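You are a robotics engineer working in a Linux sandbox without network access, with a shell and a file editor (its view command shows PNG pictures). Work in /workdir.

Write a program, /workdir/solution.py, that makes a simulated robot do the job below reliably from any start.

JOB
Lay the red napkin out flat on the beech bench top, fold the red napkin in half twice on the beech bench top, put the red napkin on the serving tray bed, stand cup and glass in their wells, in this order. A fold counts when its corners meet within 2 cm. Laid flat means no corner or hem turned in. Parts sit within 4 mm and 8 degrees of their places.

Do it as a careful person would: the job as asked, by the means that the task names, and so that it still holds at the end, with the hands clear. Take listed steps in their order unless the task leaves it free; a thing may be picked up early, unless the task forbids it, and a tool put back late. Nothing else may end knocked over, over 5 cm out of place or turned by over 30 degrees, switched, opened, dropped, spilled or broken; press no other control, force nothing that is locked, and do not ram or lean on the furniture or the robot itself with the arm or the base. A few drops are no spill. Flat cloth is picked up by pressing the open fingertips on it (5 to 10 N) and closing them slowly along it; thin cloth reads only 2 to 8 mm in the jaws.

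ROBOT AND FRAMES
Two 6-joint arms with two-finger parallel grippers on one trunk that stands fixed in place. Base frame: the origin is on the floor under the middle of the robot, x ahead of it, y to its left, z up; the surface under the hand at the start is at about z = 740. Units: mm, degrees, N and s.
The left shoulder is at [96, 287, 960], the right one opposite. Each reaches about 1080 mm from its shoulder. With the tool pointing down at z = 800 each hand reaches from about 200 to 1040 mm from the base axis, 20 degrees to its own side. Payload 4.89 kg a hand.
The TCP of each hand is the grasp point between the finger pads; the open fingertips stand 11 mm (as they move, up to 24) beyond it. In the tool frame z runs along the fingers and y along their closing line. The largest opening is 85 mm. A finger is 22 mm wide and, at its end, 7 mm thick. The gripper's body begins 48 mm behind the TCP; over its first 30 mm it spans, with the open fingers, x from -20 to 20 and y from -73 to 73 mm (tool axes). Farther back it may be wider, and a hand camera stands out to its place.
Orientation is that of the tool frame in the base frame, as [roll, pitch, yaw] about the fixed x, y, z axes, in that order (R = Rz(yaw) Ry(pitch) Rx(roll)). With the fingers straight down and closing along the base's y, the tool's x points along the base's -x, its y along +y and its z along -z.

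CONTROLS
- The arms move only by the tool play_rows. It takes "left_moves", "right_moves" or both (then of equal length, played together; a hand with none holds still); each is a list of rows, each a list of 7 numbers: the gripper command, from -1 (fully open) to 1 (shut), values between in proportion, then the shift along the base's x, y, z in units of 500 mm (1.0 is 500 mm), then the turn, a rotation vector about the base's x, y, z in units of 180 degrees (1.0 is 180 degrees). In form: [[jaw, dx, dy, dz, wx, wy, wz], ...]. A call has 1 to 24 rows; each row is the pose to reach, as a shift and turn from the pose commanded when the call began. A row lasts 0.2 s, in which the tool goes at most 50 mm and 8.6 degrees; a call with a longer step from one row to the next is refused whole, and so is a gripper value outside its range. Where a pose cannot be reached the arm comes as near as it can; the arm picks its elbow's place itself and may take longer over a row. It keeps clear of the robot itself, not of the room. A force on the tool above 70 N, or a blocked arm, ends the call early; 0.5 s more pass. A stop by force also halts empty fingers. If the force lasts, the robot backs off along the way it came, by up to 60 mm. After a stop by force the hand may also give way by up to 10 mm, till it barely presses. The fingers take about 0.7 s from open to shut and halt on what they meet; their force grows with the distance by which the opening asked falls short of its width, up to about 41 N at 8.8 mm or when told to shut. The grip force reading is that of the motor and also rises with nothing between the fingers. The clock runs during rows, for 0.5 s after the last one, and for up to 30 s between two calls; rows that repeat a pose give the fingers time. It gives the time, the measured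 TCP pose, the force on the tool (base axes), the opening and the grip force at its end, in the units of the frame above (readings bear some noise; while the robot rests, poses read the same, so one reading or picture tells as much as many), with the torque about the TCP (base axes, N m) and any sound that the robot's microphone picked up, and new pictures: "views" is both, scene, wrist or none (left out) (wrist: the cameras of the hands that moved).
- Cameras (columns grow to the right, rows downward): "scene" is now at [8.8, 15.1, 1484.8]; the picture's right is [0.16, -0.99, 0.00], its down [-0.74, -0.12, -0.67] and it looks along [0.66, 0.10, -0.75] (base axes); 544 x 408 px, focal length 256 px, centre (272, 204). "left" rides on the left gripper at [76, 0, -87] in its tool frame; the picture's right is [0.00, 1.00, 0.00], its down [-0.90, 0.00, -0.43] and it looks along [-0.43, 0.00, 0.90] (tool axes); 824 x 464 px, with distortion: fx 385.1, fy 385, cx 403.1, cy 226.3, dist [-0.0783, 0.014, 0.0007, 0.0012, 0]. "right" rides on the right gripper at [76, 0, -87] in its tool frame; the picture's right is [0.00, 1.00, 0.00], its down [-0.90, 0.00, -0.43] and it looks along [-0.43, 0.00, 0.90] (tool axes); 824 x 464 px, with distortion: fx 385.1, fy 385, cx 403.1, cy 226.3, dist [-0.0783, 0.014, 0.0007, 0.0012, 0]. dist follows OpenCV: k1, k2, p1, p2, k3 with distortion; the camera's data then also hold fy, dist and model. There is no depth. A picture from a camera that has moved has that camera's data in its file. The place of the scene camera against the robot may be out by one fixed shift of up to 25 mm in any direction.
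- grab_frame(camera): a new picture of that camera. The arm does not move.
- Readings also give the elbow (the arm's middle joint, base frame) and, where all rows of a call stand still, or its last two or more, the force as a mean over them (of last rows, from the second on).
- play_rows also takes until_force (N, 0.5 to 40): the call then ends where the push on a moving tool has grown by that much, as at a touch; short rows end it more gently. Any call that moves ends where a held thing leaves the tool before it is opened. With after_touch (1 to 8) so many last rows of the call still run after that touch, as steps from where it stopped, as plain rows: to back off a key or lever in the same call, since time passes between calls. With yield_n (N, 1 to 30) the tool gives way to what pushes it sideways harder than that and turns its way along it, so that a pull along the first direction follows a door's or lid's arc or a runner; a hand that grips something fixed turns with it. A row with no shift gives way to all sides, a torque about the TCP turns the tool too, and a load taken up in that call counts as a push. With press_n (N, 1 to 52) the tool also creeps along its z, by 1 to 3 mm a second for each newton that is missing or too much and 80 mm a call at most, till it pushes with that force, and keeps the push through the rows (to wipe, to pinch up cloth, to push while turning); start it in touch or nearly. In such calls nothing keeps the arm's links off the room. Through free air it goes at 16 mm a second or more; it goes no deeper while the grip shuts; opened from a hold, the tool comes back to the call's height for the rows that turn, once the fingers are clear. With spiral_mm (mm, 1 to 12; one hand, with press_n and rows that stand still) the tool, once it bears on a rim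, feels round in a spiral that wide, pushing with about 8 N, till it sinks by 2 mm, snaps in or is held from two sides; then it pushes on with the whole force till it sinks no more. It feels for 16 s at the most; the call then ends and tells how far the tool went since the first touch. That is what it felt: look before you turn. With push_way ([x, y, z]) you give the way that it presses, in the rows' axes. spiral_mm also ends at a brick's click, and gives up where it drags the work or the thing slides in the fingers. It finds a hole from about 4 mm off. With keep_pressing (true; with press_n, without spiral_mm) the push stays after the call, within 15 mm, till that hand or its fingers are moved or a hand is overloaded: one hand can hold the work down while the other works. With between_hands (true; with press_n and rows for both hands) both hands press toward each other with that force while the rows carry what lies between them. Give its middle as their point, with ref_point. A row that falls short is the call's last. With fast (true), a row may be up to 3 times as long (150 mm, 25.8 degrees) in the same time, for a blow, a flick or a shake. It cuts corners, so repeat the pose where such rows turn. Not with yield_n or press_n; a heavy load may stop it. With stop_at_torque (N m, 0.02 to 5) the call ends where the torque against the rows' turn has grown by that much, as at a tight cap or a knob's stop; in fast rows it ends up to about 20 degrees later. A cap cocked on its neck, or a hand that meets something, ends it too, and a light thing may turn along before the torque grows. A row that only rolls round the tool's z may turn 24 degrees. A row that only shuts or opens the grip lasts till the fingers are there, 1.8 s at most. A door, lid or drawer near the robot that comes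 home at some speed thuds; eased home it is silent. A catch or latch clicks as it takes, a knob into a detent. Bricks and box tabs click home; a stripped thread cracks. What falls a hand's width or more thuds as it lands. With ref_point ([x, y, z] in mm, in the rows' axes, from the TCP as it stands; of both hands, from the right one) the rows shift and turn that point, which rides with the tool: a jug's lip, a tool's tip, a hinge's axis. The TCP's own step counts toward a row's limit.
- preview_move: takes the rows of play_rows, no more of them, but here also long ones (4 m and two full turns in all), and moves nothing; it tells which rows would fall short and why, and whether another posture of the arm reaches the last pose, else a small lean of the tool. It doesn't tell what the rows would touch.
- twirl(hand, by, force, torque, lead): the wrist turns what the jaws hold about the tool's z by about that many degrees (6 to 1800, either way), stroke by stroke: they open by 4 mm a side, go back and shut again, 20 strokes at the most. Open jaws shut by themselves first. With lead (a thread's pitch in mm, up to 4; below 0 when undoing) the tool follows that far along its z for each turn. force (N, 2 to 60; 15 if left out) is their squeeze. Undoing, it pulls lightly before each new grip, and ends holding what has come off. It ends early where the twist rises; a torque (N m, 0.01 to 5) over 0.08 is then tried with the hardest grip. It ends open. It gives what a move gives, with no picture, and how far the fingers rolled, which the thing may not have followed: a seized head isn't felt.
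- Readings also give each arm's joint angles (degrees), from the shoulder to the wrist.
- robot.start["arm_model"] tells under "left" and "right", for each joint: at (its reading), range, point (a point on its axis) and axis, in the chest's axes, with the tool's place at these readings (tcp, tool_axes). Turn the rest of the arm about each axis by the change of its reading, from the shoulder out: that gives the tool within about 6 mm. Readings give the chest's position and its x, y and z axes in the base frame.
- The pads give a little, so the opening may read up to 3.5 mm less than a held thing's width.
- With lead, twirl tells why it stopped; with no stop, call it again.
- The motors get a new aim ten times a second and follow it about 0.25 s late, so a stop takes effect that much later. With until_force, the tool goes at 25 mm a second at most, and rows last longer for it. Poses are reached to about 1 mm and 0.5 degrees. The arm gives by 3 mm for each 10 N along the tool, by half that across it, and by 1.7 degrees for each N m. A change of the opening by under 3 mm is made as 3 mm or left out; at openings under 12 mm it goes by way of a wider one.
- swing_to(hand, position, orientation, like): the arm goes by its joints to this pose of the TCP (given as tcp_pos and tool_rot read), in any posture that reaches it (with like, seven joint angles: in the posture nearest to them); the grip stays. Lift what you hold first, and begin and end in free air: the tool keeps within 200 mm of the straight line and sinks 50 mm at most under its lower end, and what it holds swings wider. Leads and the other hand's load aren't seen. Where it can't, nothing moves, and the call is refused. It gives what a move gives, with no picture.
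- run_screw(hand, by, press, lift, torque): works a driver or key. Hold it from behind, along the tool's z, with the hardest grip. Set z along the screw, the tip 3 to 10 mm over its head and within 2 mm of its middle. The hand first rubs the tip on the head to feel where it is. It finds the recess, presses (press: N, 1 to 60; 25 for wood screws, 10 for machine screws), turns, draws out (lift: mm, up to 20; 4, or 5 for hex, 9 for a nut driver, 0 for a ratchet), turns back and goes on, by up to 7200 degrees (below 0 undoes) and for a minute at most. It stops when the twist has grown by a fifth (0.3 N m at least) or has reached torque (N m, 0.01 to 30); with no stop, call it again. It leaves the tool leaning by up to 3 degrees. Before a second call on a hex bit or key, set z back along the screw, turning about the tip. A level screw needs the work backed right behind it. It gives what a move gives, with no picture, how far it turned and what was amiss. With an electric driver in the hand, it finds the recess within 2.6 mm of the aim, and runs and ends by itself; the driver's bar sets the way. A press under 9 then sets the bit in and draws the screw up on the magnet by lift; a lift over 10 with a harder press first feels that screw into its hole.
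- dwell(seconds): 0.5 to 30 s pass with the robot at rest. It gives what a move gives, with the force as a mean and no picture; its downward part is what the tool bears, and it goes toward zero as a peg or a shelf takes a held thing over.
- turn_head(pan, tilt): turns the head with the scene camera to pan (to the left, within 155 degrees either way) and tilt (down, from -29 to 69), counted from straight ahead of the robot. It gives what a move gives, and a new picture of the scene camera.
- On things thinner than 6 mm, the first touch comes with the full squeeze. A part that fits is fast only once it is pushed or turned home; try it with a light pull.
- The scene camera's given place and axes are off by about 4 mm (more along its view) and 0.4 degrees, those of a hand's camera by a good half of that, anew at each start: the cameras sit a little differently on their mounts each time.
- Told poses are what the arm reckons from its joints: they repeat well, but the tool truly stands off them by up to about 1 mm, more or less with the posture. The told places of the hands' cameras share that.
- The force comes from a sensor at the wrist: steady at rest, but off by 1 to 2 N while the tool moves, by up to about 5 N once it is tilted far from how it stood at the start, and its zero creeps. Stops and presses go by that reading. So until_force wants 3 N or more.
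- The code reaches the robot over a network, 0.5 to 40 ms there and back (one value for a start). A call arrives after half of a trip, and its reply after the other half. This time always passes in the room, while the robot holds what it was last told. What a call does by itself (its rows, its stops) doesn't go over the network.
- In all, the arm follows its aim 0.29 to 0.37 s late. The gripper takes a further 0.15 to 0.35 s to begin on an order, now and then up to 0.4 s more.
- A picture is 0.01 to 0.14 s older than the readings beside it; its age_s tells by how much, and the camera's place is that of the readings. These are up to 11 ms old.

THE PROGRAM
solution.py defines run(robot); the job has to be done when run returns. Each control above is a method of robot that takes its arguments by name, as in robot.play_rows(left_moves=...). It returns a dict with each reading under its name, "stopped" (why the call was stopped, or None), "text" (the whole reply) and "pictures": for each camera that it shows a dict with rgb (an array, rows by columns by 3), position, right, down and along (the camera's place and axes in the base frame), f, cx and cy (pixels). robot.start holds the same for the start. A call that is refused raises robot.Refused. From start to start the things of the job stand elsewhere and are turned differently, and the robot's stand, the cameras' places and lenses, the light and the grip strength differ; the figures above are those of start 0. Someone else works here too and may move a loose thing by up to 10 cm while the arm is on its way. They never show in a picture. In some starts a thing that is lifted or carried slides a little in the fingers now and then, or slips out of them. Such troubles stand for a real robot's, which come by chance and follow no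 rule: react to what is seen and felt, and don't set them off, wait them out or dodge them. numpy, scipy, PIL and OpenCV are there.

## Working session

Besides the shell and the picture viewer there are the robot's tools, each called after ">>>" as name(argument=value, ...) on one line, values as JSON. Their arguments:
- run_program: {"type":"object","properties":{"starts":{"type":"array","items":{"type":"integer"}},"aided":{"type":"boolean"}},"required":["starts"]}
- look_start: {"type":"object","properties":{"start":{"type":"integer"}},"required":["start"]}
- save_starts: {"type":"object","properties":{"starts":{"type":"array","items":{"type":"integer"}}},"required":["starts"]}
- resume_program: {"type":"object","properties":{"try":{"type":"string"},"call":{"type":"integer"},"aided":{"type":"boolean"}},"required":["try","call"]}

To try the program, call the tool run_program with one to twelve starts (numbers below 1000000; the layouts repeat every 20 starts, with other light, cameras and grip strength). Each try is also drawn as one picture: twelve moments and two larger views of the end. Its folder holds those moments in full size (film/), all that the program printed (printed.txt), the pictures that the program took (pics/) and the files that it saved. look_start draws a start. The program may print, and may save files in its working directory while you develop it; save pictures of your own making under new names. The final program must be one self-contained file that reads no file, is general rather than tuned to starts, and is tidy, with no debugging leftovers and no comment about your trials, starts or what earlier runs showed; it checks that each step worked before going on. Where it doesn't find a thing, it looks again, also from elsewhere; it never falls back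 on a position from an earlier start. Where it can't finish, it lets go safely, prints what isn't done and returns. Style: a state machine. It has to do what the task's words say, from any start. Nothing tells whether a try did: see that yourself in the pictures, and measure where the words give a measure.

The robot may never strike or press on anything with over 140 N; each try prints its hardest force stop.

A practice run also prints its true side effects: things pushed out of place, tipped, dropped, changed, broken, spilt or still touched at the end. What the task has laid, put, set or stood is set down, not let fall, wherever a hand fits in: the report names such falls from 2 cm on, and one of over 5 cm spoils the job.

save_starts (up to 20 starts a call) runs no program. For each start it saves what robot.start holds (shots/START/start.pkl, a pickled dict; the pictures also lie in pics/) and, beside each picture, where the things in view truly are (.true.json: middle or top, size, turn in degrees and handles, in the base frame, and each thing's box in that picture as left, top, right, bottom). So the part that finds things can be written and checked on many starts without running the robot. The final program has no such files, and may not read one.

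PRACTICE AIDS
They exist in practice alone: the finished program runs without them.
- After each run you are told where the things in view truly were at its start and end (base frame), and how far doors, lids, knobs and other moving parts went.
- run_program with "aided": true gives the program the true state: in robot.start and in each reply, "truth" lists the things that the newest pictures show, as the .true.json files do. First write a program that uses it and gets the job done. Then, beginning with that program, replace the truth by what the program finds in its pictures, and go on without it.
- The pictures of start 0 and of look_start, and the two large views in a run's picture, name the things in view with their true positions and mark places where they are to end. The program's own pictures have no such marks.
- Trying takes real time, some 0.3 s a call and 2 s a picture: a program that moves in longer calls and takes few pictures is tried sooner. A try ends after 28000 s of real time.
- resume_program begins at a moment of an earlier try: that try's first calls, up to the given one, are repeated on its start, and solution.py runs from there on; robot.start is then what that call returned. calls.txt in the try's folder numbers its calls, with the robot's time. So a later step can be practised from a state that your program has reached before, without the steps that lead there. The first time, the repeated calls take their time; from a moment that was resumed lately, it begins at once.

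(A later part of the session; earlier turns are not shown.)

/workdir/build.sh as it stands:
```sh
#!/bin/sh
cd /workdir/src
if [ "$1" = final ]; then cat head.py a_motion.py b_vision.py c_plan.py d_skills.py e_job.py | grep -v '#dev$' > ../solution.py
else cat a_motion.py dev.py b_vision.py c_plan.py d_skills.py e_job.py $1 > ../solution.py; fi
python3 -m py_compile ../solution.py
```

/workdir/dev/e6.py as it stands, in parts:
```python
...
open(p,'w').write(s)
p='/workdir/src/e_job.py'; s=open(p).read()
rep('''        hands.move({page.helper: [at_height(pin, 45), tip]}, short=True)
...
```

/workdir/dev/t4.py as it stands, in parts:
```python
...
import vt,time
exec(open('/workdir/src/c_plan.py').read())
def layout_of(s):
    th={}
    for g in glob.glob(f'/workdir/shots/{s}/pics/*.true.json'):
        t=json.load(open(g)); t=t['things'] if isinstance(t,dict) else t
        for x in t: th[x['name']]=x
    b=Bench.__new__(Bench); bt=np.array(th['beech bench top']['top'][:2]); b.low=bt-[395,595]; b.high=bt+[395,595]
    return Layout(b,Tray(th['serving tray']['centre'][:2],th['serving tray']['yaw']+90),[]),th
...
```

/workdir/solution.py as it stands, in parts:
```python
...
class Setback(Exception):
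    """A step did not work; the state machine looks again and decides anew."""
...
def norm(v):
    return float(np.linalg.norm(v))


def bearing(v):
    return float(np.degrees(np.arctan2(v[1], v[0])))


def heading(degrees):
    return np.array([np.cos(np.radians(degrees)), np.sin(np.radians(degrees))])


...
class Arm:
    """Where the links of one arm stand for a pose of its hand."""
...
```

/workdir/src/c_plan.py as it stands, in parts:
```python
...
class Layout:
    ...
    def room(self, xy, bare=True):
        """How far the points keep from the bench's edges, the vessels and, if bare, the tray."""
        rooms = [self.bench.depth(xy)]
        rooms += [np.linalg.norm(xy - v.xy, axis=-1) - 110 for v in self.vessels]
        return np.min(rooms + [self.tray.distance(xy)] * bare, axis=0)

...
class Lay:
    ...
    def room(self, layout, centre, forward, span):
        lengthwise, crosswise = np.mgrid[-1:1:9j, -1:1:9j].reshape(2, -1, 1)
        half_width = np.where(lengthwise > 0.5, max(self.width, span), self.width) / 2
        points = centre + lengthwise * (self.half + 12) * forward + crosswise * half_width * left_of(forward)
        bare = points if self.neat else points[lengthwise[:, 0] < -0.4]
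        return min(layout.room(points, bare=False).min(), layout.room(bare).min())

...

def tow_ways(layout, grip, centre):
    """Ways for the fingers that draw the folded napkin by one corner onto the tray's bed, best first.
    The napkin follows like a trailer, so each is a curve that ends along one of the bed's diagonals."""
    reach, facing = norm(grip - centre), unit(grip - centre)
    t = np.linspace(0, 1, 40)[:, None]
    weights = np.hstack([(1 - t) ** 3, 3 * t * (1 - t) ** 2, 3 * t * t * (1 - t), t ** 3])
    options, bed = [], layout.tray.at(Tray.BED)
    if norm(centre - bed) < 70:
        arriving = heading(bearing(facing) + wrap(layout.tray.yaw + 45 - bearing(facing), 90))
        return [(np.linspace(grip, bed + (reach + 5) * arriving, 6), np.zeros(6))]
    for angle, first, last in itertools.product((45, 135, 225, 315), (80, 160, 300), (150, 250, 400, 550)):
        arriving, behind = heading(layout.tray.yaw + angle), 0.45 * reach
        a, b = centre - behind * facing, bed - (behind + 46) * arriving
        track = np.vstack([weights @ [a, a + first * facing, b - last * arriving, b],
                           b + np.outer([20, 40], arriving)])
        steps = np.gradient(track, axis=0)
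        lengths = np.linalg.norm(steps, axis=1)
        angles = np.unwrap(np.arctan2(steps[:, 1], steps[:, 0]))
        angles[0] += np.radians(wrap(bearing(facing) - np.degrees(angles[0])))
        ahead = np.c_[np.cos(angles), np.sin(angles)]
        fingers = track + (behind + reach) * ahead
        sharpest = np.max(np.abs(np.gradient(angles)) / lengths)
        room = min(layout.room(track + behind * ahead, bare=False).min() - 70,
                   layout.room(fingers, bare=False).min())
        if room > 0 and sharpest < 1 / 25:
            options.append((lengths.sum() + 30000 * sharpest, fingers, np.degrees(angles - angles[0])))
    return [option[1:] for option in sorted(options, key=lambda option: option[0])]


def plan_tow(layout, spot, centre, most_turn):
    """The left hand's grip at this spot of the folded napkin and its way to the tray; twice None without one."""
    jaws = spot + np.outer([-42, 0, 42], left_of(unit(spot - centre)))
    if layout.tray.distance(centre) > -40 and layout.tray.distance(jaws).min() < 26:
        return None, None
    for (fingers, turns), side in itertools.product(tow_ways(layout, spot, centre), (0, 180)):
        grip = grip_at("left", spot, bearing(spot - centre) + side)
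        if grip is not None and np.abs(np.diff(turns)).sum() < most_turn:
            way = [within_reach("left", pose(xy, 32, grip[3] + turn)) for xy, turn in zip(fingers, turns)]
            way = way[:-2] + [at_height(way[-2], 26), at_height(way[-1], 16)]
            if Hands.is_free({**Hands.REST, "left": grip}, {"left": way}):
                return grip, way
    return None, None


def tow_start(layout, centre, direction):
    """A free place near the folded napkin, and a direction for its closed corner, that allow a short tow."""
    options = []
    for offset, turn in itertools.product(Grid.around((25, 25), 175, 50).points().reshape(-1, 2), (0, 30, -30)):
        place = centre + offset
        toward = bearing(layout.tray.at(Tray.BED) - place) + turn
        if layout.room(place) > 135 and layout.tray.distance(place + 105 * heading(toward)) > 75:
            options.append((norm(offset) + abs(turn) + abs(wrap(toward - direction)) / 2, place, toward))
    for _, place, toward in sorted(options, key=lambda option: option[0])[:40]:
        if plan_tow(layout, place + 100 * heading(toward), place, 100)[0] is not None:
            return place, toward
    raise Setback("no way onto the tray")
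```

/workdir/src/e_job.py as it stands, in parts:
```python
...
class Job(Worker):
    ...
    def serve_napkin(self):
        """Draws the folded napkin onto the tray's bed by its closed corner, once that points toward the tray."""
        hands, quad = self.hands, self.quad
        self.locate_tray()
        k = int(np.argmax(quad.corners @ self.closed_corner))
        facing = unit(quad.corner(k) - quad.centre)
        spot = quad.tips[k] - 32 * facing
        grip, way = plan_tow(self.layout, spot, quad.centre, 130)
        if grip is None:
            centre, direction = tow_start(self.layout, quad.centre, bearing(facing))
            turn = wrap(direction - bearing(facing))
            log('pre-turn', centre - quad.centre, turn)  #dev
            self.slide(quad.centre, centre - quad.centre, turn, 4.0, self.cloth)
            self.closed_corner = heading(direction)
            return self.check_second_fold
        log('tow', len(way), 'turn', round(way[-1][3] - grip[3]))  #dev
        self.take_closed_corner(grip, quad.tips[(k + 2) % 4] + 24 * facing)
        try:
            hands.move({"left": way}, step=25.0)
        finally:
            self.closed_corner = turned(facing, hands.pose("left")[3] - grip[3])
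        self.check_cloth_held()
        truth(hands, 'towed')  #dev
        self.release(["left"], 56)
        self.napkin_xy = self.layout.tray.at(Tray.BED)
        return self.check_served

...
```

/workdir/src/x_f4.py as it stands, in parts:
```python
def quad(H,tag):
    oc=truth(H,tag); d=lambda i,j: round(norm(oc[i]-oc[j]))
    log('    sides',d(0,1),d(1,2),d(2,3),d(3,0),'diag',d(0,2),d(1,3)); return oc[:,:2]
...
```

```bash
cd /workdir; cp solution.py sol_pre_tow.py; python3 - <<'E'
def sub(path, pairs):
    s=open(path).read()
    for a,b in pairs:
        assert s.count(a)==1,(a,s.count(a)); s=s.replace(a,b)
    open(path,'w').write(s)
sub('src/c_plan.py',[
("def tow_ways(layout, grip, centre):","def tow_ways(layout, grip, centre, margin):"),
("bare=False).min() - 70,\n                   layout.room(fingers","bare=False).min() - margin,\n                   layout.room(fingers"),
("def plan_tow(layout, spot, centre, most_turn):","def plan_tow(layout, spot, centre, most_turn, margin):"),
("tow_ways(layout, spot, centre), (0, 180))","tow_ways(layout, spot, centre, margin), (0, 180))"),
("def tow_start(layout, centre, direction):\n    \"\"\"A free place near the folded napkin, and a direction for its closed corner, that allow a short tow.\"\"\"",
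 "def tow_start(layout, centre, direction, margin):\n    \"\"\"A free place near the folded napkin, and a direction for its closed corner, that allow a tow; or None.\"\"\""),
("place, 100)[0] is not None:\n            return place, toward\n    raise Setback(\"no way onto the tray\")","place, 100, margin)[0] is not None:\n            return place, toward\n    return None"),
])
sub('src/e_job.py',[
("""        grip, way = plan_tow(self.layout, spot, quad.centre, 130)
        if grip is None:
            centre, direction = tow_start(self.layout, quad.centre, bearing(facing))
""","""        for margin in (70, 55, 42):
            grip, way = plan_tow(self.layout, spot, quad.centre, 130, margin)
            start = tow_start(self.layout, quad.centre, bearing(facing), margin) if grip is None else None
            if grip is not None or start is not None:
                break
        else:
            raise Setback("no way onto the tray")
        if grip is None:
            centre, direction = start
""")])
E
./build.sh final; grep -n "plan_tow\|tow_start\|tow_ways" solution.py; grep -nE '\bV\b|truth\(|show\(|#dev|\blog\(' solution.py | grep -v np.log; awk 'length>120{print FILENAME": "FNR}' solution.py; python3 -c "import solution; print('ok')"; python3 -m pyflakes solution.py 2>&1 | head
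cd dev; cat > t24.py <<'E'
from t4 import *
class Ve:
    def __init__(s,xy): s.xy=np.array(xy,float)
L,th=layout_of(0); Arm.walls=L.bench.high
for gl in [(544,363),(554,363),(564,363),(574,363),(554,350),(564,350),(584,340)]:
    L.vessels=(Ve((570,701)),Ve(gl)); c=np.array((720,-12.)); a=108; t0=time.time(); out=[gl]
    for it in range(3):
        for margin in (70,55,42):
            gr,w=plan_tow(L,c+80*heading(a),c,130,margin)
            st=tow_start(L,c,a,margin) if gr is None else None
            if gr is not None or st is not None: break
        else: out+=['NONE']; break
        if gr is not None: out+=['tow',margin,round(cdist([gl],np.array(w)[:,:2]).min())]; break
        c,a=st; out+=['pre',margin,c.round(),round(a)]
    print(*out,round(time.time()-t0,1),flush=True)
E
timeout 40 python3 t24.py; cd ..; diff sol_111.py solution.py | cut -c1-150
```

```text
1152:def tow_ways(layout, grip, centre, margin):
1181:def plan_tow(layout, spot, centre, most_turn, margin):
1186:    for (fingers, turns), side in itertools.product(tow_ways(layout, spot, centre, margin), (0, 180)):
1196:def tow_start(layout, centre, direction, margin):
1205:        if plan_tow(layout, place + 100 * heading(toward), place, 100, margin)[0] is not None:
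1972:            grip, way = plan_tow(self.layout, spot, quad.centre, 130, margin)
1973:            start = tow_start(self.layout, quad.centre, bearing(facing), margin) if grip is None else None
ok
python3.13: No module named pyflakes
(544, 363) pre 70 [720. -12.] 118 pre 70 [720. -12.] 118 pre 70 [720. -12.] 118 0.2
(554, 363) tow 55 165 0.5
(564, 363) tow 42 155 1.0
(574, 363) NONE 1.5
(554, 350) tow 55 162 0.5
(564, 350) tow 42 152 1.0
(584, 340) NONE 1.4
1029c1029
<         corner = strip.far_open + (self.BITE + 16) * strip.across - 8 * strip.along
---
>         corner = strip.far_open + (self.BITE + 19) * strip.across - 7 * strip.along
1133c1133
<     second fold takes back. Of the two, the one that trailed when the napkin was laid lies flatter."""
---
>     second fold takes back. Of the two, the one that led when the napkin was laid lies flatter."""
1136c1136
<         return abs(corner @ bias) < 1, corner @ laid_toward > 0
---
>         return abs(corner @ bias) < 1, corner @ laid_toward < 0
1152c1152
< def tow_ways(layout, grip, centre):
---
> def tow_ways(layout, grip, centre, margin):
1174c1174
<         room = min(layout.room(track + behind * ahead, bare=False).min() - 70,
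---
>         room = min(layout.room(track + behind * ahead, bare=False).min() - margin,
1181c1181
< def plan_tow(layout, spot, centre, most_turn):
---
> def plan_tow(layout, spot, centre, most_turn, margin):
1186c1186
<     for (fingers, turns), side in itertools.product(tow_ways(layout, spot, centre), (0, 180)):
---
>     for (fingers, turns), side in itertools.product(tow_ways(layout, spot, centre, margin), (0, 180)):
1196,1197c1196,1197
< def tow_start(layout, centre, direction):
<     """A free place near the folded napkin, and a direction for its closed corner, that allow a short tow."""
---
> def tow_start(layout, centre, direction, margin):
>     """A free place near the folded napkin, and a direction for its closed corner, that allow a tow; or None."""
1205c1205
<         if plan_tow(layout, place + 100 * heading(toward), place, 100)[0] is not None:
---
>         if plan_tow(layout, place + 100 * heading(toward), place, 100, margin)[0] is not None:
1207c1207
<     raise Setback("no way onto the tray")
---
>     return None
1922,1923c1922,1924
<         hands.move({page.helper: [at_height(pin, 45), tip]}, short=True)
<         hands.move({page.helper: [at_height(tip, 11)]}, step=10.0, short=True)
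---
>         inside = shifted(tip, 27 * self.closed_corner)
>         hands.move({page.helper: [at_height(pin, 45), inside]}, short=True)
>         hands.move({page.helper: [at_height(inside, 8), at_height(tip, 6)]}, step=10.0, short=True)
1970c1971,1977
<         grip, way = plan_tow(self.layout, spot, quad.centre, 130)
---
>         for margin in (70, 55, 42):
>             grip, way = plan_tow(self.layout, spot, quad.centre, 130, margin)
>             start = tow_start(self.layout, quad.centre, bearing(facing), margin) if grip is None else None
>             if grip is not None or start is not None:
>                 break
>         else:
>             raise Setback("no way onto the tray")
1972c1979
<             centre, direction = tow_start(self.layout, quad.centre, bearing(facing))
---
>             centre, direction = start
```

```bash
cd /workdir; python3 - <<'E'
def sub(path, pairs):
    s=open(path).read()
    for a,b in pairs:
        assert s.count(a)==1,(a,s.count(a)); s=s.replace(a,b)
    open(path,'w').write(s)
sub('src/c_plan.py',[
("def tow_start(layout, centre, direction, margin):","def tow_start(layout, spot, centre, margin):"),
("that allow a tow; or None.\"\"\"\n    options = []\n","that allow a tow; or None.\"\"\"\n    options, reach, direction = [], norm(spot - centre), bearing(spot - centre)\n"),
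("place + 100 * heading(toward), place, 100, margin)","place + reach * heading(toward), place, 100, margin)"),
])
sub('src/e_job.py',[("tow_start(self.layout, quad.centre, bearing(facing), margin)","tow_start(self.layout, spot, quad.centre, margin)")])
E
./build.sh final; sed -n 1196,1208p solution.py; sed -n 1964,1992p solution.py; grep -nE '\bV\b|truth\(|show\(|#dev|\blog\(|open\(' solution.py | grep -v np.log; awk 'length>120{print FILENAME": "FNR}' solution.py; python3 -c "import solution; print('ok')"
cd dev; cat > t24.py <<'E'
from t4 import *
class Ve:
    def __init__(s,xy): s.xy=np.array(xy,float)
cases=[(0,(720,-12),(570,701),g) for g in [(544,363),(554,363),(564,350)]]+[(9,(569,-54),(855,417),(394,296)),(4,(676,3),(489,684),(854,392)),(17,(671,8),(486,375),(496,525))]
for s,c0,cup,gl in cases:
  L,th=layout_of(s); Arm.walls=L.bench.high
  for reach in (76,92):
    L.vessels=(Ve(cup),Ve(gl)); c=np.array(c0,float); a=108; t0=time.time(); out=[s,gl,reach]
    for it in range(3):
        spot=c+reach*heading(a)
        for margin in (70,55,42):
            gr,w=plan_tow(L,spot,c,130,margin)
            st=tow_start(L,spot,c,margin) if gr is None else None
            if gr is not None or st is not None: break
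        else: out+=['NONE']; break
        if gr is not None: out+=['tow',margin,round(cdist([gl,cup],np.array(w)[:,:2]).min())]; break
        c,a=st; out+=['pre',margin,c.round(),round(a)]
    print(*out,round(time.time()-t0,1),flush=True)
E
timeout 60 python3 t24.py; cd ..
python3 - <<'E'
import ast,builtins,solution
t=ast.parse(open('solution.py').read()); bound=set(dir(builtins))|set(vars(solution))
for n in ast.walk(t):
    if isinstance(n,ast.Name) and not isinstance(n.ctx,ast.Load): bound.add(n.id)
    if isinstance(n,ast.arg): bound.add(n.arg)
    if isinstance(n,(ast.FunctionDef,ast.ClassDef,ast.ExceptHandler)) and n.name: bound.add(n.name)
print('undefined',{n.id for n in ast.walk(t) if isinstance(n,ast.Name) and n.id not in bound})
E
grep -n "#" solution.py | cut -c1-120 | head -40; head -20 solution.py
```

```text
def tow_start(layout, spot, centre, margin):
    """A free place near the folded napkin, and a direction for its closed corner, that allow a tow; or None."""
    options, reach, direction = [], norm(spot - centre), bearing(spot - centre)
    for offset, turn in itertools.product(Grid.around((25, 25), 175, 50).points().reshape(-1, 2), (0, 30, -30)):
        place = centre + offset
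        toward = bearing(layout.tray.at(Tray.BED) - place) + turn
        if layout.room(place) > 135 and layout.tray.distance(place + 105 * heading(toward)) > 75:
            options.append((norm(offset) + abs(turn) + abs(wrap(toward - direction)) / 2, place, toward))
    for _, place, toward in sorted(options, key=lambda option: option[0])[:40]:
        if plan_tow(layout, place + reach * heading(toward), place, 100, margin)[0] is not None:
            return place, toward
    return None

    def serve_napkin(self):
        """Draws the folded napkin onto the tray's bed by its closed corner, once that points toward the tray."""
        hands, quad = self.hands, self.quad
        self.locate_tray()
        k = int(np.argmax(quad.corners @ self.closed_corner))
        facing = unit(quad.corner(k) - quad.centre)
        spot = quad.tips[k] - 32 * facing
        for margin in (70, 55, 42):
            grip, way = plan_tow(self.layout, spot, quad.centre, 130, margin)
            start = tow_start(self.layout, spot, quad.centre, margin) if grip is None else None
            if grip is not None or start is not None:
                break
        else:
            raise Setback("no way onto the tray")
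        if grip is None:
            centre, direction = start
            turn = wrap(direction - bearing(facing))
            self.slide(quad.centre, centre - quad.centre, turn, 4.0, self.cloth)
            self.closed_corner = heading(direction)
            return self.check_second_fold
        self.take_closed_corner(grip, quad.tips[(k + 2) % 4] + 24 * facing)
        try:
            hands.move({"left": way}, step=25.0)
        finally:
            self.closed_corner = turned(facing, hands.pose("left")[3] - grip[3])
        self.check_cloth_held()
        self.release(["left"], 56)
        self.napkin_xy = self.layout.tray.at(Tray.BED)
        return self.check_served
ok
0 (544, 363) 76 tow 55 175 0.5
0 (544, 363) 92 pre 70 [720. -12.] 118 tow 70 145 0.1
0 (554, 363) 76 tow 55 166 0.5
0 (554, 363) 92 tow 55 163 0.5
0 (564, 350) 76 tow 42 153 1.0
0 (564, 350) 92 tow 42 150 1.0
9 (394, 296) 76 pre 70 [569. -54.] 54 tow 70 184 0.1
9 (394, 296) 92 pre 70 [569. -54.] 54 tow 70 181 0.1
4 (854, 392) 76 tow 70 194 0.0
4 (854, 392) 92 tow 70 183 0.0
17 (496, 525) 76 tow 70 241 0.0
17 (496, 525) 92 tow 70 234 0.0
undefined set()
27:TIP = 24.0          # from the TCP to the ends of the shut fingers
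29:NAPKIN = 350.0      # the length of its hems
30:HOVER = 60.0        # from where the fingers come down on cloth
42:SHAPELESS = (ValueError, IndexError, cv2.error)     # raised where an outline is too poor to be measured
45:# ------------------------------------------------------------------ geometry
114:# ------------------------------------------------------------------ the arms' shape
120:    walls = np.array([np.inf, np.inf])      # behind the bench and to its left, once it has been seen
219:# ------------------------------------------------------------------ moving
230:        self.mounting = {h: np.zeros(5) for h in HANDS}     # each camera's three shifts and two tilts
367:# ------------------------------------------------------------------ pictures and maps
369:# Mixtures of the logarithms of red, green and blue; all but the first ignore the light's strength.
502:# ------------------------------------------------------------------ bench, tray, cup and glass
580:        self.scale = 1.0        # how large the circle traced last appeared, against its true size
655:# ------------------------------------------------------------------ the napkin
798:# ------------------------------------------------------------------ planning
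956:        self.tip = self.near_open + 0.3 * self.skew * self.along        # a skewed outline overstates a sharp corner
996:               *[(5, 0)] * 4)                                           # height, opening, share of the scoop
998:               (30, 13, 38, 6), (30, 13, 63, 35), (30, 13, 68, 70))     # opening, aside, back, up
1000:           (1, 0, 1))                                                   # share of the way, height, share of the tu
1210:# ------------------------------------------------------------------ skills
1221:    # --- looking
1317:    # --- cup and glass
1424:    # --- cloth
1588:# ------------------------------------------------------------------ the state machine
1711:    # --- laying the napkin flat
1752:        inset = 36 if self.picks and cloth.area > 0.42 * NAPKIN ** 2 else 13    # well inside, one layer comes up
1839:    # --- folding
1962:    # --- serving
"""Lays a napkin out flat, folds it in half twice, puts it on a tray, and stands a cup and a glass in their wells.

The job is the state machine Job, at the end of this file:

    survey -> prepare -> clear_workplace
    -> inspect <-> draw_out | open_heap | relay | smooth_corners | square_up
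    -> first_fold -> check_first_fold -> take_corner -> second_fold -> check_second_fold
    -> serve_napkin -> check_served -> serve_vessel

A step that fails raises a Setback. The robot then sets down what it holds, surveys the bench again
and goes on from what it sees. Everything is found in the pictures of the hands' cameras.
Lengths are in mm, angles in degrees and forces in N; heights count from the bench top.
"""
import collections
import contextlib
import itertools

import cv2
import numpy as np
from scipy import ndimage, optimize
```

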